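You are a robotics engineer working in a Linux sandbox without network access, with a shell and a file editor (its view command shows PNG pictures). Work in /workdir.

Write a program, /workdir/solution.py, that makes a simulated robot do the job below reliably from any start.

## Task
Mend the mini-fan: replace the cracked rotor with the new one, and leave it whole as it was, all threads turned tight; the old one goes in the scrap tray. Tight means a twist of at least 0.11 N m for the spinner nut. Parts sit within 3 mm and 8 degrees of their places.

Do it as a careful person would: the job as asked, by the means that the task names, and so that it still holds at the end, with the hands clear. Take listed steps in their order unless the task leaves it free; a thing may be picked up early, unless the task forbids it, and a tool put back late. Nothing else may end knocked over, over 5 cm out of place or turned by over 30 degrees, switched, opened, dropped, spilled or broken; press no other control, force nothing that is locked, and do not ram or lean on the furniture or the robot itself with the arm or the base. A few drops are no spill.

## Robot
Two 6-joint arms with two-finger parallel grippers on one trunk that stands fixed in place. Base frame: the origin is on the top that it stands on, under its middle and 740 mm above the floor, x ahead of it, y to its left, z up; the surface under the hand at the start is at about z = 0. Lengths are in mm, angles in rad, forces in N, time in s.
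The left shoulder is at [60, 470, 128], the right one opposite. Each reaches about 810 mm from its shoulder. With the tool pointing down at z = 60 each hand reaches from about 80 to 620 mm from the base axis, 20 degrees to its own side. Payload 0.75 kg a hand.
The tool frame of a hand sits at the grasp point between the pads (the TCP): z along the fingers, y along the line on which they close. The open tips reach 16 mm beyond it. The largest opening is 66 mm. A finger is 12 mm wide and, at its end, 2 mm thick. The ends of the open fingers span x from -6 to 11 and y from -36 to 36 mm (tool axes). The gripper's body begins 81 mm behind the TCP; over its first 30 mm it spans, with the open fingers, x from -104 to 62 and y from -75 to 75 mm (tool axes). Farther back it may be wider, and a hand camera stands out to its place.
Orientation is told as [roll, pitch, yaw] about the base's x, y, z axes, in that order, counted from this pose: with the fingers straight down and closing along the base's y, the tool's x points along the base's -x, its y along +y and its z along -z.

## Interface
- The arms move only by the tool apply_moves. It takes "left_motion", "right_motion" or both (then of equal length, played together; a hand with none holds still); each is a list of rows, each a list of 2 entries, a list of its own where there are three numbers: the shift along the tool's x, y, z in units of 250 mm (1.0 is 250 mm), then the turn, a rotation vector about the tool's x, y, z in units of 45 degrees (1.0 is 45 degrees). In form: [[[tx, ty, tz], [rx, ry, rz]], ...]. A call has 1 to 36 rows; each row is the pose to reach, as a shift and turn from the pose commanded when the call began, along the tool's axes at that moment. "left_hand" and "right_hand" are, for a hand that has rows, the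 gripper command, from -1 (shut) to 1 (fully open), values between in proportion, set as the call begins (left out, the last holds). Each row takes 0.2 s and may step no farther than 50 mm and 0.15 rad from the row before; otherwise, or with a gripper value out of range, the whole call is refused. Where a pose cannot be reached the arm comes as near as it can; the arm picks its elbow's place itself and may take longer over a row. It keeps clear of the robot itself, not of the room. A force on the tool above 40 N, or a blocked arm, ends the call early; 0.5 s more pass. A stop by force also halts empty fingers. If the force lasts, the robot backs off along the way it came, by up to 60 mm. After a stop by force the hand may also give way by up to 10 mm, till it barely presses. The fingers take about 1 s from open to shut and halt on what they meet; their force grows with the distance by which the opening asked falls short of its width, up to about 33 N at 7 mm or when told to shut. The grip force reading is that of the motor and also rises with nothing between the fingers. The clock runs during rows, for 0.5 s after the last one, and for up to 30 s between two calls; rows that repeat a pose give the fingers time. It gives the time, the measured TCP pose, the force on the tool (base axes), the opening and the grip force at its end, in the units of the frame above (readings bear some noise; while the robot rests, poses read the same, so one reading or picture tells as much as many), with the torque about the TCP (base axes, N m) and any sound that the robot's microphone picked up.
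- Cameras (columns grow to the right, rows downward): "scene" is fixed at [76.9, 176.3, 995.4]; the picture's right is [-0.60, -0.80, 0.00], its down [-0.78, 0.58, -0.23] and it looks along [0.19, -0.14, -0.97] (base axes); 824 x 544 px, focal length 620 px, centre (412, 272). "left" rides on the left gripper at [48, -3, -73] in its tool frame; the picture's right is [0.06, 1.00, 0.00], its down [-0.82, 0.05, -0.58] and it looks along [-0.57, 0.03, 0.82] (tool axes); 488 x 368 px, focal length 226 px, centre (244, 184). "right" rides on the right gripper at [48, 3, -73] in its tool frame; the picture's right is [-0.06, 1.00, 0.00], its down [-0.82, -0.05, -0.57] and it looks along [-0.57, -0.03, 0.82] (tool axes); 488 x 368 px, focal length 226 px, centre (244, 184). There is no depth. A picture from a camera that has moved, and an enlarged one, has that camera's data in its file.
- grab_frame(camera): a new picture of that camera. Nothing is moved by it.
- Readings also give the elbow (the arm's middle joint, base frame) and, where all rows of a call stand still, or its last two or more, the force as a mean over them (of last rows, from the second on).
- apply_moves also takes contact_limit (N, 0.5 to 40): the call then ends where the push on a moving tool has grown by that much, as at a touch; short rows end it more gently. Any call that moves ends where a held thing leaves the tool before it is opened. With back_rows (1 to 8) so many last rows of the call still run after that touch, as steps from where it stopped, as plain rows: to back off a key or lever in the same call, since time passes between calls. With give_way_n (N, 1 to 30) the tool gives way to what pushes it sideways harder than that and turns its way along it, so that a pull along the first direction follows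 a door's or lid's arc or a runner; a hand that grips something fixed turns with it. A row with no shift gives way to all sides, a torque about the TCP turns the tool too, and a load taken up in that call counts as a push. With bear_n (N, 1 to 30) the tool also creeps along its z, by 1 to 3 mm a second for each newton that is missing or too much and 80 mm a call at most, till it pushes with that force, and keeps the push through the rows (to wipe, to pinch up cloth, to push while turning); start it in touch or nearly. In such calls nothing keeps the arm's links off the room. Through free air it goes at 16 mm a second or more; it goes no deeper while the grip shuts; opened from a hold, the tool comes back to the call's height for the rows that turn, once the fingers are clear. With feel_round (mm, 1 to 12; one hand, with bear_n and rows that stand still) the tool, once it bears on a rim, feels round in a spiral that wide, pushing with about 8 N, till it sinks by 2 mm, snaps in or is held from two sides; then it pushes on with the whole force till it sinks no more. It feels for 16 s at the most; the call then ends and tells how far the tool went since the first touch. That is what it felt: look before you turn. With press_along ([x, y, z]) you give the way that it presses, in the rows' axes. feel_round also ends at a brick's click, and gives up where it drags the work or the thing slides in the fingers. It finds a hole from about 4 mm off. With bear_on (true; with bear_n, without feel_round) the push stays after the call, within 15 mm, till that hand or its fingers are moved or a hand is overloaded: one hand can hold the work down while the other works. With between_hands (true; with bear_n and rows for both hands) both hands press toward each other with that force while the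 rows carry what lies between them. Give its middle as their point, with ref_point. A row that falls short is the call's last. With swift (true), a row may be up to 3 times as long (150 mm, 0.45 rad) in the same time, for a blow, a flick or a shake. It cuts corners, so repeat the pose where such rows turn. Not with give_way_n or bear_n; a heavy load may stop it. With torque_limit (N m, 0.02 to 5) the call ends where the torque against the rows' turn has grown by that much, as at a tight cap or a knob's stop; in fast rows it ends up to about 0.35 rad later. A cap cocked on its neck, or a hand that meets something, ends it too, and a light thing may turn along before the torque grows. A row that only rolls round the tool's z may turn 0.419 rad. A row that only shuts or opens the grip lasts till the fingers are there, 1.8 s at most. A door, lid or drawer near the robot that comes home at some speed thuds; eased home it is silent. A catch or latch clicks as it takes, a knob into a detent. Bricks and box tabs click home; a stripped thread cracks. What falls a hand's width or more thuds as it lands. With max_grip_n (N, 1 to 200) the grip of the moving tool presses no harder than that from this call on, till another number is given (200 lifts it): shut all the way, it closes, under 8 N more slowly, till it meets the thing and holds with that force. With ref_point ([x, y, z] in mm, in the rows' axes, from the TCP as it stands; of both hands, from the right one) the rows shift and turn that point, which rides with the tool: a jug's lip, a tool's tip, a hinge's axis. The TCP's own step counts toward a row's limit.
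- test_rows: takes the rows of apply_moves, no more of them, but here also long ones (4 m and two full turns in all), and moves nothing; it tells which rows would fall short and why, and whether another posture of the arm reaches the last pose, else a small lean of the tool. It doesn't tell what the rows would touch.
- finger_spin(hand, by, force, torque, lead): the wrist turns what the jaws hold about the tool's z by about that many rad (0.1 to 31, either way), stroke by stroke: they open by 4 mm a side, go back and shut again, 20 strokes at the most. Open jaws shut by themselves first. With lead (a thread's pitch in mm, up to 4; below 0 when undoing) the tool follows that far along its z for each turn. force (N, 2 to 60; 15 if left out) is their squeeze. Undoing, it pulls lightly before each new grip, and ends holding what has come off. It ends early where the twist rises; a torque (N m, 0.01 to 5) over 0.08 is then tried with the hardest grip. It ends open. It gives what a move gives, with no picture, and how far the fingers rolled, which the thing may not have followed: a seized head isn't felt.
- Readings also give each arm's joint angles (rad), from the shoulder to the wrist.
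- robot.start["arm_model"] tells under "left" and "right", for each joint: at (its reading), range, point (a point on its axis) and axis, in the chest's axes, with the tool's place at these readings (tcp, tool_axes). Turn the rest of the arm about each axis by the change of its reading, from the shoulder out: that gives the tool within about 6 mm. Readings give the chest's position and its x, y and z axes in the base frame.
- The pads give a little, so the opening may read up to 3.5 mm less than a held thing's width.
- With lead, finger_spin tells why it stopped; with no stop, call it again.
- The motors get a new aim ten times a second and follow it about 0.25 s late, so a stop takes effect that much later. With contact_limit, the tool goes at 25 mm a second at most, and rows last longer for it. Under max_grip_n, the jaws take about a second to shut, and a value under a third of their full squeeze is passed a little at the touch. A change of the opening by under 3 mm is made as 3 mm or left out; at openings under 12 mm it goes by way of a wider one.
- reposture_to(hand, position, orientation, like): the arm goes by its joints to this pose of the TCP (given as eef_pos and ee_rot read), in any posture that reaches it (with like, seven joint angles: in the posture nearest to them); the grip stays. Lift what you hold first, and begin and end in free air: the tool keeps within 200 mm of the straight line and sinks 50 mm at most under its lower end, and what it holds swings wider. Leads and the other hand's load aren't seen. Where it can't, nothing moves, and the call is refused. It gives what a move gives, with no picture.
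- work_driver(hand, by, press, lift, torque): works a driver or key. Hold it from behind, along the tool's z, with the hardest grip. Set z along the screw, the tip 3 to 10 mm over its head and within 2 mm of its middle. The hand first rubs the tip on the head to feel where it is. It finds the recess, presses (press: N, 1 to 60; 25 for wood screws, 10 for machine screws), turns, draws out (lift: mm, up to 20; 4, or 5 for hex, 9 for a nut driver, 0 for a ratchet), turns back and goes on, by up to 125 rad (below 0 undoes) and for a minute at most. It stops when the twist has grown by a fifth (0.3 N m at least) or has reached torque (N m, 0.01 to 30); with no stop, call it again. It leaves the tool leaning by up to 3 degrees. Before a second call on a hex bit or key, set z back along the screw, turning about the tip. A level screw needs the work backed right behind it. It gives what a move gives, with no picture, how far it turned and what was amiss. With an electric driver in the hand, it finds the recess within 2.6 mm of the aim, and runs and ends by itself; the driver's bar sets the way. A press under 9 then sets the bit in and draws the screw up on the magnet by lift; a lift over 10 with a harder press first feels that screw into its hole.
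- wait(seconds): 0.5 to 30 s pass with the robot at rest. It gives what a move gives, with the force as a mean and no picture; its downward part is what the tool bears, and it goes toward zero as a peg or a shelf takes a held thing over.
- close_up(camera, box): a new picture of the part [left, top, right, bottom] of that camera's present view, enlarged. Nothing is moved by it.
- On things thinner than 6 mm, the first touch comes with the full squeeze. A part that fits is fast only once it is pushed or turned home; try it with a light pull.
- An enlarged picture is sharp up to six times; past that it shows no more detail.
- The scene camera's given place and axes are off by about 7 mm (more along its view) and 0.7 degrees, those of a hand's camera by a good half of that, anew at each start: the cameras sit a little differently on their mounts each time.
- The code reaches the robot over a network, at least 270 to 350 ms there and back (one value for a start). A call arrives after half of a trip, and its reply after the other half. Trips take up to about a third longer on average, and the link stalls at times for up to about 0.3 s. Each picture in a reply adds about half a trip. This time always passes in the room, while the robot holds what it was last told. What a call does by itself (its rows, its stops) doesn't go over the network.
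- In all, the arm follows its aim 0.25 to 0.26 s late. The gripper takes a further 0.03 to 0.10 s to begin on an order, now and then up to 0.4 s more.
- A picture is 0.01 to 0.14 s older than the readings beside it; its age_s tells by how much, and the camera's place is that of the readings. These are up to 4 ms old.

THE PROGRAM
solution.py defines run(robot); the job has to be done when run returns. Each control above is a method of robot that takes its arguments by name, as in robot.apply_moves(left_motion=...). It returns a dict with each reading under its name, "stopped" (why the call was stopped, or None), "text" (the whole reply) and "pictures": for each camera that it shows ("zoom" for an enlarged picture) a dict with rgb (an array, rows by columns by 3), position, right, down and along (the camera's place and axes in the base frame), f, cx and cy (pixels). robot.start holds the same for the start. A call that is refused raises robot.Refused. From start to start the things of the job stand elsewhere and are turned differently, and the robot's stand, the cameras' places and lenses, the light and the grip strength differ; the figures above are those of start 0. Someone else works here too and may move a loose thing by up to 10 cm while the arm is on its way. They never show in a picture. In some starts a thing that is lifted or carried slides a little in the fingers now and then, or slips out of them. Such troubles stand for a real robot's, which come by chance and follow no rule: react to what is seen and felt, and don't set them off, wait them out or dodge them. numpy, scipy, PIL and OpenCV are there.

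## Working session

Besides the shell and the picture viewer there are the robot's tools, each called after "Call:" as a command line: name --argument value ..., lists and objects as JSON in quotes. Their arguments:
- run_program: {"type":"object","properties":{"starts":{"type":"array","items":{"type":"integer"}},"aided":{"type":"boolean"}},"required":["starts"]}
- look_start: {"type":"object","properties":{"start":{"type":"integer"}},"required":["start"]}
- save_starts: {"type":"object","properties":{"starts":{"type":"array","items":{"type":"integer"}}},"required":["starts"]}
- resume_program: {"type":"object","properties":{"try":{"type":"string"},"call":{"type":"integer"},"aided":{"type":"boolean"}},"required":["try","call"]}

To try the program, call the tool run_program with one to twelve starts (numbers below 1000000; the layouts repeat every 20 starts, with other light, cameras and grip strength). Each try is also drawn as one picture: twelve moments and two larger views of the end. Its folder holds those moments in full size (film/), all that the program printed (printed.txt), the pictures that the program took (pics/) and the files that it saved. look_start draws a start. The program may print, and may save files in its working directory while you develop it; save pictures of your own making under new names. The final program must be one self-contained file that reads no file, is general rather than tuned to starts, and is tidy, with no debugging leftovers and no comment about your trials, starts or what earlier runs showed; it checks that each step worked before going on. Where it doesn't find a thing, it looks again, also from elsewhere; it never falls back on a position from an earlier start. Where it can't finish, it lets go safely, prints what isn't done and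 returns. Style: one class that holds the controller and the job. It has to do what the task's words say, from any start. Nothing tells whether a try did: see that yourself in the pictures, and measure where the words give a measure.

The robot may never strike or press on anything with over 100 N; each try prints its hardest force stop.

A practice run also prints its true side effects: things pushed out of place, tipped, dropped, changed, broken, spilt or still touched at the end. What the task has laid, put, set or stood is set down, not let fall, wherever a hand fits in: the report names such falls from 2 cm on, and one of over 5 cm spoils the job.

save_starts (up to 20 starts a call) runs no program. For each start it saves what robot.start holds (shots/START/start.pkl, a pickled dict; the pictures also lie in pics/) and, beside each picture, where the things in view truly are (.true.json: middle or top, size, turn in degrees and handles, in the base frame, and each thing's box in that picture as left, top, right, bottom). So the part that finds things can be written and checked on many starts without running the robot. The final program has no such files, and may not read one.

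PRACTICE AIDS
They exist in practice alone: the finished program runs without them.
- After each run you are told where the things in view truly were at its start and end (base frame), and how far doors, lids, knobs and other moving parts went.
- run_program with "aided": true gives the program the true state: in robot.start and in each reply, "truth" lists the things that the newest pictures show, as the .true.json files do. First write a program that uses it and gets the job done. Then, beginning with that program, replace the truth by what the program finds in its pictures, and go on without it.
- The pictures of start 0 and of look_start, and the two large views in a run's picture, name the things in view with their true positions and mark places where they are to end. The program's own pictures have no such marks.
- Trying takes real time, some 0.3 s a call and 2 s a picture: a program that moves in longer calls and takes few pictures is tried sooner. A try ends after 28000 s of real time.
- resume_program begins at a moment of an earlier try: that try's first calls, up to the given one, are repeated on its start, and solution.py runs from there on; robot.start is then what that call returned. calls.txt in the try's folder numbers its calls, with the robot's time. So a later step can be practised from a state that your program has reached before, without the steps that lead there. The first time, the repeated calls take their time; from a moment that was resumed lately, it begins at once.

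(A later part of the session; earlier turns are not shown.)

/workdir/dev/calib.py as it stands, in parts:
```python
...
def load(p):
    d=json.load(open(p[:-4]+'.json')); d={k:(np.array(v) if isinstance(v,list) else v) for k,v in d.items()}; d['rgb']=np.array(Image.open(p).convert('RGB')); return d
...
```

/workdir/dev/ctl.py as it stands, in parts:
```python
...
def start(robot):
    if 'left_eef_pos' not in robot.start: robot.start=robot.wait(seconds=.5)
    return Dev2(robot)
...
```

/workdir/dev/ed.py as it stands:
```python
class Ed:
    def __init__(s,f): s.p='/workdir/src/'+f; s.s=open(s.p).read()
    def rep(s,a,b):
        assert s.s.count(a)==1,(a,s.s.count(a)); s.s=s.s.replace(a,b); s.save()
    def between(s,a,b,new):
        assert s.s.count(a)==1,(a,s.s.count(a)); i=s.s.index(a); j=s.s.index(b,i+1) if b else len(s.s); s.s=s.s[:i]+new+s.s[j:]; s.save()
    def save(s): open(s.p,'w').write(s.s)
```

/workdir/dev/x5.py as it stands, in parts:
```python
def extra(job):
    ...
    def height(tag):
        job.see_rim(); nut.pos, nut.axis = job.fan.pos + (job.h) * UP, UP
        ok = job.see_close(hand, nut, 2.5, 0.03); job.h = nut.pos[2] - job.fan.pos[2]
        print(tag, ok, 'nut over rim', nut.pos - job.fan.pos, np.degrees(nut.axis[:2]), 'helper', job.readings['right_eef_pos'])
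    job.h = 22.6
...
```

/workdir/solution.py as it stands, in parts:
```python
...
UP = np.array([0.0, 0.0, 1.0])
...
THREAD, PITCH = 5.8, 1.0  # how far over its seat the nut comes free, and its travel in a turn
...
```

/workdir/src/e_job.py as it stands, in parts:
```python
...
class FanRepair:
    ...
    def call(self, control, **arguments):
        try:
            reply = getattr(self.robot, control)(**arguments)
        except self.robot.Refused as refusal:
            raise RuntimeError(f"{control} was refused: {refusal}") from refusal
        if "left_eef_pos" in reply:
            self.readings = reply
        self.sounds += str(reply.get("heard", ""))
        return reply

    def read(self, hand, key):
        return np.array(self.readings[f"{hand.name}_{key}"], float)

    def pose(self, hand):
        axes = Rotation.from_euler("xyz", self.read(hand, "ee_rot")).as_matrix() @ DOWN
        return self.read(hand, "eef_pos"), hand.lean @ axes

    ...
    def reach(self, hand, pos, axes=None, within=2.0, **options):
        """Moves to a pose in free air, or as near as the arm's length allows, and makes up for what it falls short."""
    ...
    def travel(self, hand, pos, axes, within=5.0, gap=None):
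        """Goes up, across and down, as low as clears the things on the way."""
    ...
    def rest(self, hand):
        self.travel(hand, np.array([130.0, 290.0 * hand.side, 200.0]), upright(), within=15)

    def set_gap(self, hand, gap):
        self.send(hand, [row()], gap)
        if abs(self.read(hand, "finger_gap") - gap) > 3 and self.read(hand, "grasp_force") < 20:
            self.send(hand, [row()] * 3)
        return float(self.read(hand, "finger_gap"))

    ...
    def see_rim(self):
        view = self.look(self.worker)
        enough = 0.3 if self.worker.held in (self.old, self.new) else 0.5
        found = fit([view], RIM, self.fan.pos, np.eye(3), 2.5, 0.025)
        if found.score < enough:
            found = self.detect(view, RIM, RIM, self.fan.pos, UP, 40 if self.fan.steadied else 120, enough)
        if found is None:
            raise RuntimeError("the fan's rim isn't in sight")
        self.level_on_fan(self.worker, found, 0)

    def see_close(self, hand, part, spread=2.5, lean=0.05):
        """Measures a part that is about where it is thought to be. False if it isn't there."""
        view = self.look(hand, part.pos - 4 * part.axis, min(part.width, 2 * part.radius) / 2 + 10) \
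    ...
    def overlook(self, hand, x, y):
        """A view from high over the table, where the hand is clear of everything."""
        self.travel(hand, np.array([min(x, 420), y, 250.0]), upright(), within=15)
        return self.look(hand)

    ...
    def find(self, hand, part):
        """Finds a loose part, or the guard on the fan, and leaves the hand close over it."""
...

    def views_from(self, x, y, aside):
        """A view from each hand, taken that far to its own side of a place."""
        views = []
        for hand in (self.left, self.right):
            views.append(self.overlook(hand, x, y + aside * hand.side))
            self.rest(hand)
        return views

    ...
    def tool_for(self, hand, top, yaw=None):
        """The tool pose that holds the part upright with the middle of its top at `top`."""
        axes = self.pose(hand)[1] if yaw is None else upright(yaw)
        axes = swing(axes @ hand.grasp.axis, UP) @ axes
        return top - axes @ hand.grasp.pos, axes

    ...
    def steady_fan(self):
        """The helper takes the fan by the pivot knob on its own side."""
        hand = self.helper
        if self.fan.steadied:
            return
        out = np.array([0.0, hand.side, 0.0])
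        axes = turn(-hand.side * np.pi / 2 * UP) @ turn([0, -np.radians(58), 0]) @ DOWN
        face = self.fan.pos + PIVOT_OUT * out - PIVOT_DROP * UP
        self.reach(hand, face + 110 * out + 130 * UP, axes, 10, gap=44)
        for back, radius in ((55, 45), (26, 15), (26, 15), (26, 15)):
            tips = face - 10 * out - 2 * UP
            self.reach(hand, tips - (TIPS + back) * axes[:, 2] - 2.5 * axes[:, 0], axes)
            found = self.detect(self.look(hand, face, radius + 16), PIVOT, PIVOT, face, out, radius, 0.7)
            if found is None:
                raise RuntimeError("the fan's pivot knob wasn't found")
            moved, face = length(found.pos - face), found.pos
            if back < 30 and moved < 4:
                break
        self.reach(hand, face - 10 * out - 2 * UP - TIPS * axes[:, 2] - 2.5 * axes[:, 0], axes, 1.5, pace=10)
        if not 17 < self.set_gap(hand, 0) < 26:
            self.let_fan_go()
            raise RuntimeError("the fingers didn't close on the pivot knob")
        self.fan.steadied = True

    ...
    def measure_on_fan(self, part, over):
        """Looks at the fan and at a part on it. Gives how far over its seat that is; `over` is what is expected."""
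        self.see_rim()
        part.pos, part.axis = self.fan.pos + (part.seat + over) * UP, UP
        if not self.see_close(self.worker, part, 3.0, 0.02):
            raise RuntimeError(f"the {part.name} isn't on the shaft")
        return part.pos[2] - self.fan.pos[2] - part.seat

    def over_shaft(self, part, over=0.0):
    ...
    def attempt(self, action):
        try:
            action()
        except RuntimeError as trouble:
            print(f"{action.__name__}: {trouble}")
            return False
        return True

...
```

Call:
run_program --starts '[20018,21116,22209,23306,24412,25515,26613,27701,28807,29911,30003,31110]' --aided false

```text
start 20018: the program ran to its end; ended at 652 s after 344 calls; force stops 0; side effects: none; picture: runs/041_start20018/film.png
truly, at the start (base frame, mm): new rotor middle [511.0, 439.0, 18.0], turned -16.0 degrees; brass collar middle [355.0, 140.0, 92.0], turned -90.0 degrees; spinner nut middle [355.0, 140.0, 104.0], turned -90.0 degrees; fan guard middle [355.0, 140.0, 110.0], turned -90.0 degrees; cracked rotor middle [358.0, 140.0, 76.0], turned -90.0 degrees; scrap tray top [355.0, -125.0, 12.0], turned -90.0 degrees; scrap tray middle [355.0, -125.0, 22.0], turned -90.0 degrees; mini-fan middle [355.0, 140.0, 57.0], turned -90.0 degrees; brown project board middle [355.0, 130.0, 11.0], turned -90.0 degrees; leaflet middle [615.0, 130.0, 133.0], turned -90.0 degrees
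truly, at the end (base frame, mm): new rotor middle [353.0, 146.0, 76.0], turned 17.0 degrees; brass collar middle [354.0, 143.0, 92.0], turned -94.0 degrees; spinner nut middle [354.0, 143.0, 104.0], turned 51.0 degrees; fan guard middle [354.0, 143.0, 110.0], turned -92.0 degrees; cracked rotor middle [364.0, -125.0, 24.0], turned -95.0 degrees; mini-fan middle [354.0, 143.0, 57.0], turned -92.0 degrees; brown project board middle [356.0, 132.0, 11.0], turned -90.0 degrees; scrap tray middle [356.0, -123.0, 22.0], turned -90.0 degrees
The fan is mended, and the cracked rotor lies in the scrap tray.

start 21116: the program ran to its end; ended at 660 s after 345 calls; force stops 0; side effects: none; picture: runs/041_start21116/film.png
truly, at the start (base frame, mm): new rotor middle [363.0, 233.0, 20.0], turned 60.0 degrees; brass collar middle [355.0, -60.0, 92.0], turned -90.0 degrees; spinner nut middle [355.0, -60.0, 104.0], turned -90.0 degrees; fan guard middle [355.0, -60.0, 110.0], turned -90.0 degrees; cracked rotor middle [358.0, -60.0, 76.0], turned -90.0 degrees; scrap tray top [355.0, -325.0, 12.0], turned -90.0 degrees; mini-fan middle [355.0, -60.0, 57.0], turned -90.0 degrees; brown project board middle [355.0, -70.0, 11.0], turned -90.0 degrees; scrap tray middle [355.0, -325.0, 22.0], turned -90.0 degrees; leaflet middle [622.0, -75.0, 133.0], turned -90.0 degrees
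truly, at the end (base frame, mm): new rotor middle [350.0, -56.0, 76.0], turned 60.0 degrees; brass collar middle [352.0, -58.0, 92.0], turned -82.0 degrees; spinner nut middle [353.0, -58.0, 104.0], turned 161.0 degrees; fan guard middle [353.0, -58.0, 110.0], turned -94.0 degrees; cracked rotor middle [356.0, -327.0, 24.0], turned -88.0 degrees; scrap tray top [356.0, -326.0, 12.0], turned -90.0 degrees; scrap tray middle [356.0, -326.0, 22.0], turned -90.0 degrees; mini-fan middle [353.0, -58.0, 57.0], turned -93.0 degrees; teal t-shirt middle [357.0, 523.0, 44.0], its own corners (two of the hem, then the upper outer ends) [[349.0, 617.0, 4.0], [376.0, 513.0, 2.0], [229.0, 604.0, 12.0], [417.0, 592.0, 1.0]], the middle of its top edge [326.0, 413.0, 4.0], 12% lying open; brown project board middle [356.0, -71.0, 11.0], turned -90.0 degrees
The fan is mended, and the cracked rotor lies in the scrap tray.

start 22209: the program ran to its end; ended at 648 s after 342 calls; force stops 0; side effects: none; picture: runs/041_start22209/film.png
truly, at the start (base frame, mm): new rotor middle [333.0, 249.0, 20.0], turned -46.0 degrees; brass collar middle [305.0, -10.0, 92.0], turned -90.0 degrees; spinner nut middle [305.0, -10.0, 104.0], turned -90.0 degrees; fan guard middle [305.0, -10.0, 110.0], turned -90.0 degrees; cracked rotor middle [308.0, -10.0, 76.0], turned -90.0 degrees; scrap tray top [305.0, -275.0, 12.0], turned -90.0 degrees; mini-fan middle [305.0, -10.0, 57.0], turned -90.0 degrees; brown project board middle [305.0, -20.0, 11.0], turned -90.0 degrees; scrap tray middle [305.0, -275.0, 22.0], turned -90.0 degrees; leaflet middle [567.0, -37.0, 133.0], turned -89.0 degrees
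truly, at the end (base frame, mm): new rotor middle [306.0, -6.0, 76.0], turned -46.0 degrees; brass collar middle [304.0, -8.0, 92.0], turned -88.0 degrees; spinner nut middle [304.0, -8.0, 104.0], turned 165.0 degrees; fan guard middle [304.0, -8.0, 110.0], turned -93.0 degrees; cracked rotor middle [306.0, -276.0, 24.0], turned -91.0 degrees; scrap tray top [306.0, -277.0, 12.0], turned -90.0 degrees; scrap tray middle [306.0, -277.0, 22.0], turned -90.0 degrees; teal t-shirt middle [307.0, 573.0, 44.0], its own corners (two of the hem, then the upper outer ends) [[299.0, 667.0, 4.0], [326.0, 563.0, 2.0], [179.0, 654.0, 12.0], [367.0, 642.0, 1.0]], the middle of its top edge [276.0, 463.0, 4.0], 12% lying open; mini-fan middle [304.0, -8.0, 57.0], turned -92.0 degrees; brown project board middle [306.0, -22.0, 11.0], turned -90.0 degrees
The fan is mended, and the cracked rotor lies in the scrap tray.

start 23306: the program ran to its end; ended at 634 s after 347 calls; force stops 0; side effects: none; picture: runs/041_start23306/film.png
truly, at the start (base frame, mm): new rotor middle [335.0, 219.0, 20.0], turned -135.0 degrees; brass collar middle [305.0, -10.0, 92.0], turned -90.0 degrees; spinner nut middle [305.0, -10.0, 104.0], turned -90.0 degrees; fan guard middle [305.0, -10.0, 110.0], turned -90.0 degrees; cracked rotor middle [308.0, -10.0, 76.0], turned -90.0 degrees; scrap tray top [305.0, -275.0, 12.0], turned -90.0 degrees; mini-fan middle [305.0, -10.0, 57.0], turned -90.0 degrees; brown project board middle [305.0, -20.0, 11.0], turned -90.0 degrees; scrap tray middle [305.0, -275.0, 22.0], turned -90.0 degrees; leaflet middle [564.0, -10.0, 133.0], turned -90.0 degrees
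truly, at the end (base frame, mm): new rotor middle [303.0, -13.0, 76.0], turned -154.0 degrees; brass collar middle [301.0, -10.0, 92.0], turned -92.0 degrees; spinner nut middle [301.0, -10.0, 104.0], turned 161.0 degrees; fan guard middle [301.0, -10.0, 110.0], turned -93.0 degrees; cracked rotor middle [307.0, -275.0, 24.0], turned -90.0 degrees; scrap tray top [306.0, -276.0, 12.0], turned -90.0 degrees; scrap tray middle [306.0, -276.0, 22.0], turned -90.0 degrees; mini-fan middle [301.0, -10.0, 57.0], turned -93.0 degrees; teal t-shirt middle [307.0, 573.0, 44.0], its own corners (two of the hem, then the upper outer ends) [[299.0, 667.0, 4.0], [326.0, 563.0, 2.0], [179.0, 654.0, 12.0], [367.0, 642.0, 1.0]], the middle of its top edge [276.0, 463.0, 4.0], 12% lying open; brown project board middle [306.0, -22.0, 11.0], turned -90.0 degrees
The fan is mended, and the cracked rotor lies in the scrap tray.

start 24412: the program ran to its end; ended at 638 s after 337 calls; force stops 0; side effects: none; picture: runs/041_start24412/film.png
truly, at the start (base frame, mm): new rotor middle [378.0, 257.0, 20.0], turned -104.0 degrees; brass collar middle [355.0, 40.0, 92.0], turned -90.0 degrees; spinner nut middle [355.0, 40.0, 104.0], turned -90.0 degrees; fan guard middle [355.0, 40.0, 110.0], turned -90.0 degrees; cracked rotor middle [358.0, 40.0, 76.0], turned -90.0 degrees; scrap tray top [355.0, -225.0, 12.0], turned -90.0 degrees; mini-fan middle [355.0, 40.0, 57.0], turned -90.0 degrees; scrap tray middle [355.0, -225.0, 22.0], turned -90.0 degrees; brown project board middle [355.0, 30.0, 11.0], turned -90.0 degrees; leaflet middle [620.0, 29.0, 133.0], turned -89.0 degrees
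truly, at the end (base frame, mm): new rotor middle [360.0, 40.0, 76.0], turned -105.0 degrees; fan guard middle [357.0, 41.0, 110.0], turned -90.0 degrees; cracked rotor middle [357.0, -221.0, 24.0], turned -88.0 degrees; scrap tray top [356.0, -223.0, 12.0], turned -90.0 degrees; scrap tray middle [356.0, -223.0, 22.0], turned -90.0 degrees; mini-fan middle [357.0, 41.0, 57.0], turned -92.0 degrees; brown project board middle [356.0, 32.0, 11.0], turned -90.0 degrees; teal t-shirt middle [358.0, 623.0, 44.0], its own corners (two of the hem, then the upper outer ends) [[350.0, 717.0, 4.0], [377.0, 613.0, 2.0], [229.0, 704.0, 12.0], [417.0, 692.0, 1.0]], the middle of its top edge [326.0, 513.0, 4.0], 12% lying open
The fan is mended, and the cracked rotor lies in the scrap tray.

start 25515: the program ran to its end; ended at 616 s after 338 calls; force stops 0; side effects: none; picture: runs/041_start25515/film.png
truly, at the start (base frame, mm): new rotor middle [323.0, 231.0, 20.0], turned 158.0 degrees; brass collar middle [355.0, 40.0, 92.0], turned -90.0 degrees; spinner nut middle [355.0, 40.0, 104.0], turned -90.0 degrees; fan guard middle [355.0, 40.0, 110.0], turned -90.0 degrees; cracked rotor middle [358.0, 40.0, 76.0], turned -90.0 degrees; scrap tray top [355.0, -225.0, 12.0], turned -90.0 degrees; scrap tray middle [355.0, -225.0, 22.0], turned -90.0 degrees; mini-fan middle [355.0, 40.0, 57.0], turned -90.0 degrees; brown project board middle [355.0, 30.0, 11.0], turned -90.0 degrees; leaflet middle [622.0, 32.0, 133.0], turned -90.0 degrees
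truly, at the end (base frame, mm): new rotor middle [354.0, 35.0, 76.0], turned 161.0 degrees; fan guard middle [355.0, 38.0, 110.0], turned -87.0 degrees; cracked rotor middle [356.0, -217.0, 24.0], turned -83.0 degrees; scrap tray top [356.0, -223.0, 12.0], turned -90.0 degrees; scrap tray middle [356.0, -223.0, 22.0], turned -90.0 degrees; mini-fan middle [355.0, 38.0, 57.0], turned -87.0 degrees; brown project board middle [356.0, 32.0, 11.0], turned -90.0 degrees; teal t-shirt middle [357.0, 623.0, 44.0], its own corners (two of the hem, then the upper outer ends) [[349.0, 717.0, 4.0], [376.0, 613.0, 2.0], [229.0, 704.0, 12.0], [417.0, 692.0, 1.0]], the middle of its top edge [326.0, 513.0, 4.0], 12% lying open
The fan is mended, and the cracked rotor lies in the scrap tray.

start 26613: the program ran to its end; ended at 618 s after 339 calls; force stops 0; side effects: none; picture: runs/041_start26613/film.png
truly, at the start (base frame, mm): new rotor middle [360.0, 269.0, 20.0], turned 120.0 degrees; brass collar middle [355.0, 40.0, 92.0], turned -90.0 degrees; spinner nut middle [355.0, 40.0, 104.0], turned -90.0 degrees; fan guard middle [355.0, 40.0, 110.0], turned -90.0 degrees; cracked rotor middle [358.0, 40.0, 76.0], turned -90.0 degrees; scrap tray top [355.0, -225.0, 12.0], turned -90.0 degrees; mini-fan middle [355.0, 40.0, 57.0], turned -90.0 degrees; scrap tray middle [355.0, -225.0, 22.0], turned -90.0 degrees; brown project board middle [355.0, 30.0, 11.0], turned -90.0 degrees; leaflet middle [618.0, 47.0, 133.0], turned -89.0 degrees; teal t-shirt middle [358.0, 623.0, 44.0], its own corners (two of the hem, then the upper outer ends) [[350.0, 717.0, 4.0], [377.0, 613.0, 2.0], [229.0, 704.0, 12.0], [417.0, 692.0, 1.0]], the middle of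 its top edge [326.0, 513.0, 4.0], 12% lying open
truly, at the end (base frame, mm): new rotor middle [349.0, 36.0, 76.0], turned 118.0 degrees; fan guard middle [352.0, 38.0, 110.0], turned -85.0 degrees; cracked rotor middle [346.0, -213.0, 24.0], turned -86.0 degrees; scrap tray top [355.0, -224.0, 12.0], turned -90.0 degrees; scrap tray middle [355.0, -224.0, 22.0], turned -90.0 degrees; mini-fan middle [352.0, 38.0, 57.0], turned -85.0 degrees; brown project board middle [355.0, 31.0, 11.0], turned -90.0 degrees; teal t-shirt middle [358.0, 623.0, 44.0], its own corners (two of the hem, then the upper outer ends) [[350.0, 717.0, 4.0], [377.0, 613.0, 2.0], [229.0, 704.0, 12.0], [417.0, 692.0, 1.0]], the middle of its top edge [326.0, 513.0, 4.0], 12% lying open
The fan is mended, and the cracked rotor lies in the scrap tray.

start 27701: the program ran to its end; ended at 689 s after 357 calls; force stops 0; side effects: none; picture: runs/041_start27701/film.png
truly, at the start (base frame, mm): new rotor middle [382.0, 305.0, 20.0], turned 161.0 degrees; brass collar middle [355.0, 40.0, 92.0], turned -90.0 degrees; spinner nut middle [355.0, 40.0, 104.0], turned -90.0 degrees; fan guard middle [355.0, 40.0, 110.0], turned -90.0 degrees; cracked rotor middle [358.0, 40.0, 76.0], turned -90.0 degrees; scrap tray top [355.0, -225.0, 12.0], turned -90.0 degrees; mini-fan middle [355.0, 40.0, 57.0], turned -90.0 degrees; scrap tray middle [355.0, -225.0, 22.0], turned -90.0 degrees; brown project board middle [355.0, 30.0, 11.0], turned -90.0 degrees; leaflet middle [615.0, 30.0, 133.0], turned -90.0 degrees; teal t-shirt middle [357.0, 623.0, 44.0], its own corners (two of the hem, then the upper outer ends) [[349.0, 717.0, 4.0], [376.0, 613.0, 2.0], [229.0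, 704.0, 12.0], [417.0, 692.0, 1.0]], the middle of its top edge [326.0, 513.0, 4.0], 12% lying open
truly, at the end (base frame, mm): new rotor middle [351.0, 35.0, 76.0], turned 160.0 degrees; fan guard middle [353.0, 37.0, 110.0], turned -85.0 degrees; cracked rotor middle [356.0, -218.0, 24.0], turned -88.0 degrees; scrap tray top [355.0, -224.0, 12.0], turned -90.0 degrees; scrap tray middle [355.0, -224.0, 22.0], turned -90.0 degrees; mini-fan middle [353.0, 37.0, 57.0], turned -86.0 degrees; brown project board middle [355.0, 31.0, 11.0], turned -90.0 degrees; teal t-shirt middle [357.0, 623.0, 44.0], its own corners (two of the hem, then the upper outer ends) [[349.0, 717.0, 4.0], [376.0, 613.0, 2.0], [229.0, 704.0, 12.0], [417.0, 692.0, 1.0]], the middle of its top edge [326.0, 513.0, 4.0], 12% lying open
The fan is mended, and the cracked rotor lies in the scrap tray.

start 28807: the program ran to its end; ended at 634 s after 330 calls; force stops 0; side effects: none; picture: runs/041_start28807/film.png
truly, at the start (base frame, mm): new rotor middle [320.0, 324.0, 20.0], turned 103.0 degrees; brass collar middle [355.0, 140.0, 92.0], turned -90.0 degrees; spinner nut middle [355.0, 140.0, 104.0], turned -90.0 degrees; fan guard middle [355.0, 140.0, 110.0], turned -90.0 degrees; cracked rotor middle [358.0, 140.0, 76.0], turned -90.0 degrees; scrap tray top [355.0, -125.0, 12.0], turned -90.0 degrees; scrap tray middle [355.0, -125.0, 22.0], turned -90.0 degrees; mini-fan middle [355.0, 140.0, 57.0], turned -90.0 degrees; brown project board middle [355.0, 130.0, 11.0], turned -90.0 degrees; leaflet middle [615.0, 130.0, 133.0], turned -90.0 degrees
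truly, at the end (base frame, mm): new rotor middle [353.0, 139.0, 76.0], turned 105.0 degrees; fan guard middle [357.0, 139.0, 110.0], turned -90.0 degrees; cracked rotor middle [351.0, -121.0, 24.0], turned -90.0 degrees; scrap tray top [356.0, -123.0, 12.0], turned -90.0 degrees; mini-fan middle [357.0, 139.0, 57.0], turned -89.0 degrees; scrap tray middle [356.0, -123.0, 22.0], turned -90.0 degrees; brown project board middle [356.0, 132.0, 11.0], turned -90.0 degrees
The fan is mended, and the cracked rotor lies in the scrap tray.

start 29911: the program ran to its end; ended at 704 s after 358 calls; force stops 0; side effects: none; picture: runs/041_start29911/film.png
truly, at the start (base frame, mm): new rotor middle [331.0, 186.0, 20.0], turned 23.0 degrees; brass collar middle [355.0, -10.0, 92.0], turned -90.0 degrees; spinner nut middle [355.0, -10.0, 104.0], turned -90.0 degrees; fan guard middle [355.0, -10.0, 110.0], turned -90.0 degrees; cracked rotor middle [358.0, -10.0, 76.0], turned -90.0 degrees; scrap tray top [355.0, -275.0, 12.0], turned -90.0 degrees; mini-fan middle [355.0, -10.0, 57.0], turned -90.0 degrees; brown project board middle [355.0, -20.0, 11.0], turned -90.0 degrees; scrap tray middle [355.0, -275.0, 22.0], turned -90.0 degrees; leaflet middle [622.0, 3.0, 133.0], turned -90.0 degrees
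truly, at the end (base frame, mm): new rotor middle [352.0, -4.0, 76.0], turned 21.0 degrees; brass collar middle [353.0, -8.0, 92.0], turned -93.0 degrees; spinner nut middle [353.0, -8.0, 104.0], turned -143.0 degrees; fan guard middle [353.0, -8.0, 110.0], turned -94.0 degrees; cracked rotor middle [356.0, -280.0, 24.0], turned -92.0 degrees; scrap tray top [356.0, -276.0, 12.0], turned -90.0 degrees; scrap tray middle [356.0, -276.0, 22.0], turned -90.0 degrees; teal t-shirt middle [357.0, 573.0, 44.0], its own corners (two of the hem, then the upper outer ends) [[349.0, 667.0, 4.0], [376.0, 563.0, 2.0], [229.0, 654.0, 12.0], [417.0, 642.0, 1.0]], the middle of its top edge [326.0, 463.0, 4.0], 12% lying open; mini-fan middle [353.0, -8.0, 57.0], turned -92.0 degrees; brown project board middle [356.0, -21.0, 11.0], turned -90.0 degrees
The fan is mended, and the cracked rotor lies in the scrap tray.

start 30003: the program ran to its end; ended at 693 s after 360 calls; force stops 0; side effects: none; picture: runs/041_start30003/film.png
truly, at the start (base frame, mm): new rotor middle [399.0, 274.0, 20.0], turned 93.0 degrees; brass collar middle [355.0, 40.0, 92.0], turned -90.0 degrees; spinner nut middle [355.0, 40.0, 104.0], turned -90.0 degrees; fan guard middle [355.0, 40.0, 110.0], turned -90.0 degrees; cracked rotor middle [358.0, 40.0, 76.0], turned -90.0 degrees; scrap tray top [355.0, -225.0, 12.0], turned -90.0 degrees; mini-fan middle [355.0, 40.0, 57.0], turned -90.0 degrees; brown project board middle [355.0, 30.0, 11.0], turned -90.0 degrees; scrap tray middle [355.0, -225.0, 22.0], turned -90.0 degrees; leaflet middle [615.0, 30.0, 133.0], turned -90.0 degrees
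truly, at the end (base frame, mm): new rotor middle [349.0, 37.0, 76.0], turned 90.0 degrees; fan guard middle [353.0, 36.0, 110.0], turned -87.0 degrees; cracked rotor middle [355.0, -218.0, 24.0], turned -89.0 degrees; scrap tray top [355.0, -223.0, 12.0], turned -90.0 degrees; scrap tray middle [355.0, -223.0, 22.0], turned -90.0 degrees; mini-fan middle [353.0, 36.0, 57.0], turned -87.0 degrees; brown project board middle [355.0, 31.0, 11.0], turned -90.0 degrees; teal t-shirt middle [357.0, 623.0, 44.0], its own corners (two of the hem, then the upper outer ends) [[349.0, 717.0, 4.0], [376.0, 613.0, 2.0], [229.0, 704.0, 12.0], [417.0, 692.0, 1.0]], the middle of its top edge [326.0, 513.0, 4.0], 12% lying open
The fan is mended, and the cracked rotor lies in the scrap tray.

start 31110: the program ran to its end; ended at 651 s after 337 calls; force stops 0; side effects: none; picture: runs/041_start31110/film.png
truly, at the start (base frame, mm): new rotor middle [308.0, 263.0, 20.0], turned 147.0 degrees; spinner nut middle [355.0, 40.0, 104.0], turned -90.0 degrees; fan guard middle [355.0, 40.0, 110.0], turned -90.0 degrees; cracked rotor middle [358.0, 40.0, 76.0], turned -90.0 degrees; scrap tray top [355.0, -225.0, 12.0], turned -90.0 degrees; mini-fan middle [355.0, 40.0, 57.0], turned -90.0 degrees; scrap tray middle [355.0, -225.0, 22.0], turned -90.0 degrees; brown project board middle [355.0, 30.0, 11.0], turned -90.0 degrees; leaflet middle [616.0, 29.0, 133.0], turned -89.0 degrees
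truly, at the end (base frame, mm): new rotor middle [354.0, 37.0, 76.0], turned 146.0 degrees; spinner nut middle [356.0, 40.0, 104.0], turned -173.0 degrees; fan guard middle [356.0, 40.0, 110.0], turned -90.0 degrees; cracked rotor middle [366.0, -225.0, 24.0], turned -93.0 degrees; scrap tray top [356.0, -223.0, 12.0], turned -90.0 degrees; scrap tray middle [356.0, -223.0, 22.0], turned -90.0 degrees; mini-fan middle [356.0, 40.0, 57.0], turned -90.0 degrees; brown project board middle [356.0, 32.0, 11.0], turned -90.0 degrees; teal t-shirt middle [357.0, 623.0, 44.0], its own corners (two of the hem, then the upper outer ends) [[349.0, 717.0, 4.0], [376.0, 613.0, 2.0], [229.0, 704.0, 12.0], [417.0, 692.0, 1.0]], the middle of its top edge [326.0, 513.0, 4.0], 12% lying open
The fan is mended, and the cracked rotor lies in the scrap tray.
```

```bash
cd /workdir && cat dev/build.py; cat dev/wrap.py; cat dev/s.sh dev/l.sh; ls runs | tail -40 | tr '\n' ' '
```

```text
"""build.py final | build.py [--resume RUN STATE] [--first S] [--last S] [--extra FILE] [--truth]"""
import sys,glob,base64,pickle,argparse
src=''.join(open(f).read() for f in sorted(glob.glob('/workdir/src/*.py')))
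if sys.argv[1:]==['final']: open('/workdir/solution.py','w').write(src); sys.exit()
ap=argparse.ArgumentParser(); ap.add_argument('--resume',nargs=2); ap.add_argument('--first'); ap.add_argument('--last'); ap.add_argument('--extra'); ap.add_argument('--truth',action='store_true'); a=ap.parse_args()
st=None
if a.resume:
    raw=open(glob.glob(f'/workdir/runs/{a.resume[0]}*/state_{a.resume[1]}.pkl')[0],'rb').read(); st=base64.b64encode(raw).decode(); print('resume at call',pickle.loads(raw)['n'])
    a.first=a.first or a.resume[1]
t=src+open('/workdir/dev/wrap.py').read()+(open(a.extra).read() if a.extra else '')+f'\nFIRST={a.first!r}; LAST={a.last!r}; TRUTH={a.truth}\nSTATE={st!r}\n'
open('/workdir/solution.py','w').write(t); compile(t,'s','exec')

# ================= development wrapper =================
import pickle, base64, sys, traceback, time
np.set_printoptions(precision=1, suppress=True, linewidth=250)
_S = Bag(n=0, fits=[], view=None, log=[], pics=0, job=None)
_out = open('log.txt', 'w'); _print = print
def print(*a, **k):
    _print(*a, file=_out, flush=True)
    if str(a[0]).startswith(('!!!!', 'Not done', 'The fan')): _print(' '.join(map(str, a))[:150])
_fit, _make_view, _Fan = fit, make_view, FanRepair

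def _who(k=2):
    f = sys._getframe(k); names = []
    while f and len(names) < 3:
        n = f.f_code.co_name
        if n not in ('call', 'send', 'run', '_dev', 'look', 'attempt', '<listcomp>') and not n.startswith('_'): names.append(n)
        if n == 'run': break
        f = f.f_back
    return '<'.join(names)

def make_view(picture, *a):
    v = _make_view(picture, *a); v.white = a[0]; v.n = _S.n; v.raw = picture['rgb']; _S.views[_S.n] = v; return v
_S.views = {}

def fit(views, model, pos, axes, spread, lean):
    F = _fit(views, model, pos, axes, spread, lean); v = views[0]
    name = next((k for k, m in globals().items() if m is model), 'fingers')
    tool = f' tool={v.tool_axes.T @ (F.pos - v.tool)} lean={np.degrees((v.tool_axes.T @ F.axis)[:2])}' if hasattr(v, 'tool') else ''
    print(f'     fit#{v.n} {name} s={F.score:.2f}/{F.count} pos={F.pos} d={F.pos - pos} ax={np.degrees(F.axis[:2])}{tool}')
    _S.fits.append(dict(n=v.n, name=name, pos=F.pos, axis=F.axis, score=F.score, prior=(np.array(pos), axes, spread, lean)))
    return F

def _truth(r):
    t = r.get('truth'); t = t['things'] if isinstance(t, dict) else t
    return {x['name']: x for x in t or [] if 'centre' in x}

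class FanRepair(_Fan):
    def call(self, control, **k):
        _S.n += 1
        r = _Fan.call(self, control, **k)
        _S.log.append((_S.n, control, k, {a: b for a, b in r.items() if a != 'pictures'}))
        if control in ('grab_frame', 'close_up'):
            T = _truth(r)
            if T and TRUTH: print('     truth', ' '.join(f"{n.split()[-1] if 'rotor' not in n else n[:3]}{x['centre']}y{x['yaw']:.0f}t{x['tilt']}".replace('.0', '').replace(' ', '') for n, x in T.items() if n.split()[-1] in ('rotor', 'nut', 'collar', 'guard', 'mini-fan')))
            return r
        h = 'left' if 'left_motion' in k or k.get('hand') == 'left' else 'right' if control != 'wait' else self.worker.name
        std = ('stops so far', 't', 'text', 'pictures', 'truth', 'chest position', 'chest axes', 'stopped')
        extra = {a: b for a, b in r.items() if a not in std and not a.startswith(('left_', 'right_')) and not a.startswith('stopped in') and 'joints allow' not in a}
        opt = {a: b for a, b in k.items() if not a.endswith('_motion') and not a.endswith('_hand')}
        f = sys._getframe(2); d = f" e={np.array(r[h + '_eef_pos']) - f.f_locals['pos']}" if f.f_code.co_name == 'move' else ''
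        print(f"{_S.n:3d} {h[0]} {_who(1)} p={np.array(r[h + '_eef_pos'])}{d} q6={r[h + '_joint angles'][6]:.2f} F={np.array(r[h + '_ft_force'])} Mz={r[h + '_moment'][2]} gap={r[h + '_finger_gap']}", opt or '', (r['stopped'] or '')[:110], str(extra)[:260] if extra else '')
        return r

    def _state(self):
        return pickle.dumps(dict(n=_S.n, start=self._start, vars={a: b for a, b in vars(self).items() if a not in ('robot', '_start')}))

def _dev(robot):
    if STATE:
        st = pickle.loads(base64.b64decode(STATE)); job = FanRepair.__new__(FanRepair); vars(job).update(st['vars'])
        robot.start = dict(st['start']); job.robot = robot; _S.n = st['n']
        robot.start['pictures'] = {c: dict(p, rgb=np.zeros(p['rgb'] + (3,), np.uint8)) for c, p in st['start']['pictures'].items()}
        job._start = st['start']
        job.guard.model, job.guard.coarse, job.nut.model, job.nut.coarse, job.collar.model, job.collar.coarse = GUARD, GUARD_COARSE, NUT, NUT, COLLAR, COLLAR
        job.old.model = job.old.coarse = job.new.model = job.new.coarse = HUB
        for p in job.parts: vars(p).setdefault("approach", DOWN)
    else:
        job = FanRepair(robot)
        job._start = dict(pictures={c: dict(p, rgb=p['rgb'].shape[:2]) for c, p in robot.start['pictures'].items()})
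    all_steps = job.steps(); names = [s.__name__ for s in all_steps]
    chosen = all_steps[names.index(FIRST) if FIRST in names else len(names) if FIRST else 0:names.index(LAST) + 1 if LAST else None]
    def wrap(step):
        seen = []
        def _go():
            print(f'==== {step.__name__} from call {_S.n} t={job.readings["t"]}')
            if not seen: open(f'state_{step.__name__}.pkl', 'wb').write(job._state())
            seen.append(1)
            try: return step()
            except RuntimeError as e: print('!!!! ', e, '@', ' '.join(f'{f.name}:{f.lineno}' for f in traceback.extract_tb(e.__traceback__)[1:])); raise
        _go.__name__ = step.__name__; _go.__doc__ = step.__doc__
        return _go
    FanRepair.steps = lambda self: [wrap(s) for s in chosen]
    try:
        job.run()
        open('state_end.pkl', 'wb').write(job._state())
        if 'extra' in globals(): extra(job)
    except Exception: print(traceback.format_exc()); _print(traceback.format_exc())
    finally:
        V = {n: dict({a: b for a, b in vars(v).items() if a not in ('rgb', 'whole', 'raw', 'free')}, raw=cv2.imencode('.png', v.raw)[1], free=cv2.imencode('.png', v.free)[1]) for n, v in _S.views.items()}
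        pickle.dump(dict(views=V, fits=_S.fits, log=_S.log), open('dbg.pkl', 'wb'))
        print('calls', _S.n, 't', job.readings['t'])

def run(robot): _dev(robot)
#!/bin/bash
# s.sh runprefix : steps and troubles of each start
for d in /workdir/runs/$1*; do echo "## $(basename $d): $(grep -E '^====' $d/log.txt | sed -E 's/==== ([a-z_]+) from call ([0-9]+) t=([0-9]+).*/\1@\2/' | tr '\n' ' ')"
grep -E '^!!!!|Traceback|^Not done|^The fan|Error|left the tool|feel_round|^(recover|clear_hands|set_down_all):' $d/log.txt | sed -E 's/; the commanded.*//' | cut -c1-${2:-200}; done
#!/bin/bash
# l.sh run lo hi [things-regex] : log lines between calls
d=$(ls -d /workdir/runs/$1 | tail -1)
python3 - "$d" "$2" "$3" "${4:-nut|mini-fan}" <<'P'
import sys,re
d,lo,hi,pat=sys.argv[1],int(sys.argv[2]),int(sys.argv[3]),sys.argv[4]
n=0;last=''
for l in open(d+'/log.txt'):
    l=l.rstrip(); m=re.match(r'\s*(\d+) [lr] ',l) or re.match(r'\s*fit#(\d+)',l)
    if m: n=int(m.group(1))
    if not lo<=n<=hi: continue
    if l.startswith('     truth'):
        l='     T '+' '.join(w for w in l.split()[1:] if re.match(pat,w))
        if l==last: continue
        last=l
    l=re.sub(r'the force on the tool changed by as much as was asked.*','touch',l); l=re.sub(r'; the commanded pose.*?one','',l); l=re.sub(r' \((left|right) hand\)','',l); l=re.sub(r' +',' ',l)
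    print(l[:230])
P
037_start50 037_start52 037_start53 037_start56 038_start1069 038_start1170 038_start1271 038_start160 038_start261 038_start362 038_start463 038_start564 038_start665 038_start766 038_start867 038_start968 039_start10880 039_start11984 039_start13089 039_start14196 039_start2072 039_start3173 039_start4274 039_start5375 039_start6476 039_start7577 039_start8678 039_start9779 041_start20018 041_start21116 041_start22209 041_start23306 041_start24412 041_start25515 041_start26613 041_start27701 041_start28807 041_start29911 041_start30003 041_start31110 
```

```bash
cd /workdir && cp -r src /tmp/src_041 && python3 - <<'EOF'
exec(open('/workdir/dev/ed.py').read())
e=Ed('e_job.py')
e.rep('''        if not self.see_close(self.worker, part, 3.0, 0.02):
            raise''','''        if not self.see_close(self.worker, part, 3.0, 0.02):
            if self.worker.held is None and (part is not self.nut or part.over > THREAD - 1):
                part.place = "loose"
            raise''')
e.rep('''        self.reach(hand, face + 110 * out + 130 * UP, axes, 10, gap=44)
''','''        away = face + 110 * out + 130 * UP
        self.reach(hand, away, axes, 10, gap=44)
''')
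e.rep('''            if found is None:
                raise RuntimeError("the fan's pivot knob wasn't found")
''','''            if found is None:
                self.reach(hand, away, axes, 10)
                self.rest(hand)
                self.find_fan_again()
                raise RuntimeError("the fan's pivot knob wasn't found")
''')
e.rep('''    def views_from(self''','''    def find_fan_again(self):
        if self.guard.place == "fan":
            self.find(self.worker, self.guard)
        else:
            self.overlook(self.worker, *self.fan.pos[:2])
            self.see_rim()
        self.rest(self.worker)

    def views_from(self''')
e.rep('''        except RuntimeError as trouble:''','''        except (RuntimeError, ValueError, cv2.error) as trouble:''')
EOF
python3 - <<'EOF'
import pickle
plan={20:'fanA',21:'fanB',22:'old8',23:'old20',25:'collar12',28:'collar40',30:'nut40',33:'new25',31:'collar12b',34:'guard30'}
d={}
for s,k in plan.items():
    st=pickle.load(open(f'/workdir/shots/{s}/start.pkl','rb')); d[tuple(round(v) for v in st['left_eef_pos'])+tuple(round(v) for v in st['right_eef_pos'])]=k
assert len(d)==len(plan)
open('/workdir/dev/inject.py','w').write('PLAN='+repr(d)+'''
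_Dev=FanRepair
class FanRepair(_Dev):
    def __init__(self,robot):
        _Dev.__init__(self,robot); p=np.r_[robot.start['left_eef_pos'],robot.start['right_eef_pos']]
        self.case=PLAN[min(PLAN,key=lambda k:np.abs(p-k).sum())]; _print('case',self.case)
    def drop(self,shift):
        h=self.worker; self.case=''; pos=self.pose(h)[0]
        self.reach(h,pos+shift,within=3); part=h.held; h.held=None; self.set_gap(h,part.width+14); h.held=part; self.set_gap(h,0)
    def survey(self):
        _Dev.survey(self)
        if self.case.startswith('fan'):
            d=np.array([70,50,0.] if self.case=='fanA' else [-85,-20,0.]); self.fan.pos=self.fan.pos+d
            for p in self.parts[:4]: p.pos=p.pos+d
    def lift_off(self,part):
        was=part.place; _Dev.lift_off(self,part)
        shifts={'old8':(self.old,[-6,6,0]),'old20':(self.old,[-18,10,0]),'collar12':(self.collar,[-10,8,0]),'collar12b':(self.collar,[-4,-4,0]),'collar40':(self.collar,[-35,20,0])}
        if self.case in shifts and shifts[self.case][0] is part:
            if self.case!='collar40': part.place='fan'
            self.drop(np.array(shifts[self.case][1],float))
    def line_up(self,entry):
        h=self.worker; shifts={'nut40':(self.nut,[-35,20,0]),'new25':(self.new,[-20,15,0]),'guard30':(self.guard,[-24,18,0])}
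        if self.case in shifts and shifts[self.case][0] is h.held:
            self.travel(h,*self.tool_for(h,self.fan.pos+(entry+12)*UP,0.0)); self.drop(np.array(shifts[self.case][1],float))
        _Dev.line_up(self,entry)
''')
EOF
python3 dev/build.py --extra dev/inject.py --truth && grep -n "^class\|^def run" solution.py
```

```text
435:class FanRepair:
1389:def run(robot):
1427:class FanRepair(_Fan):
1482:def run(robot): _dev(robot)
1485:class FanRepair(_Dev):
```

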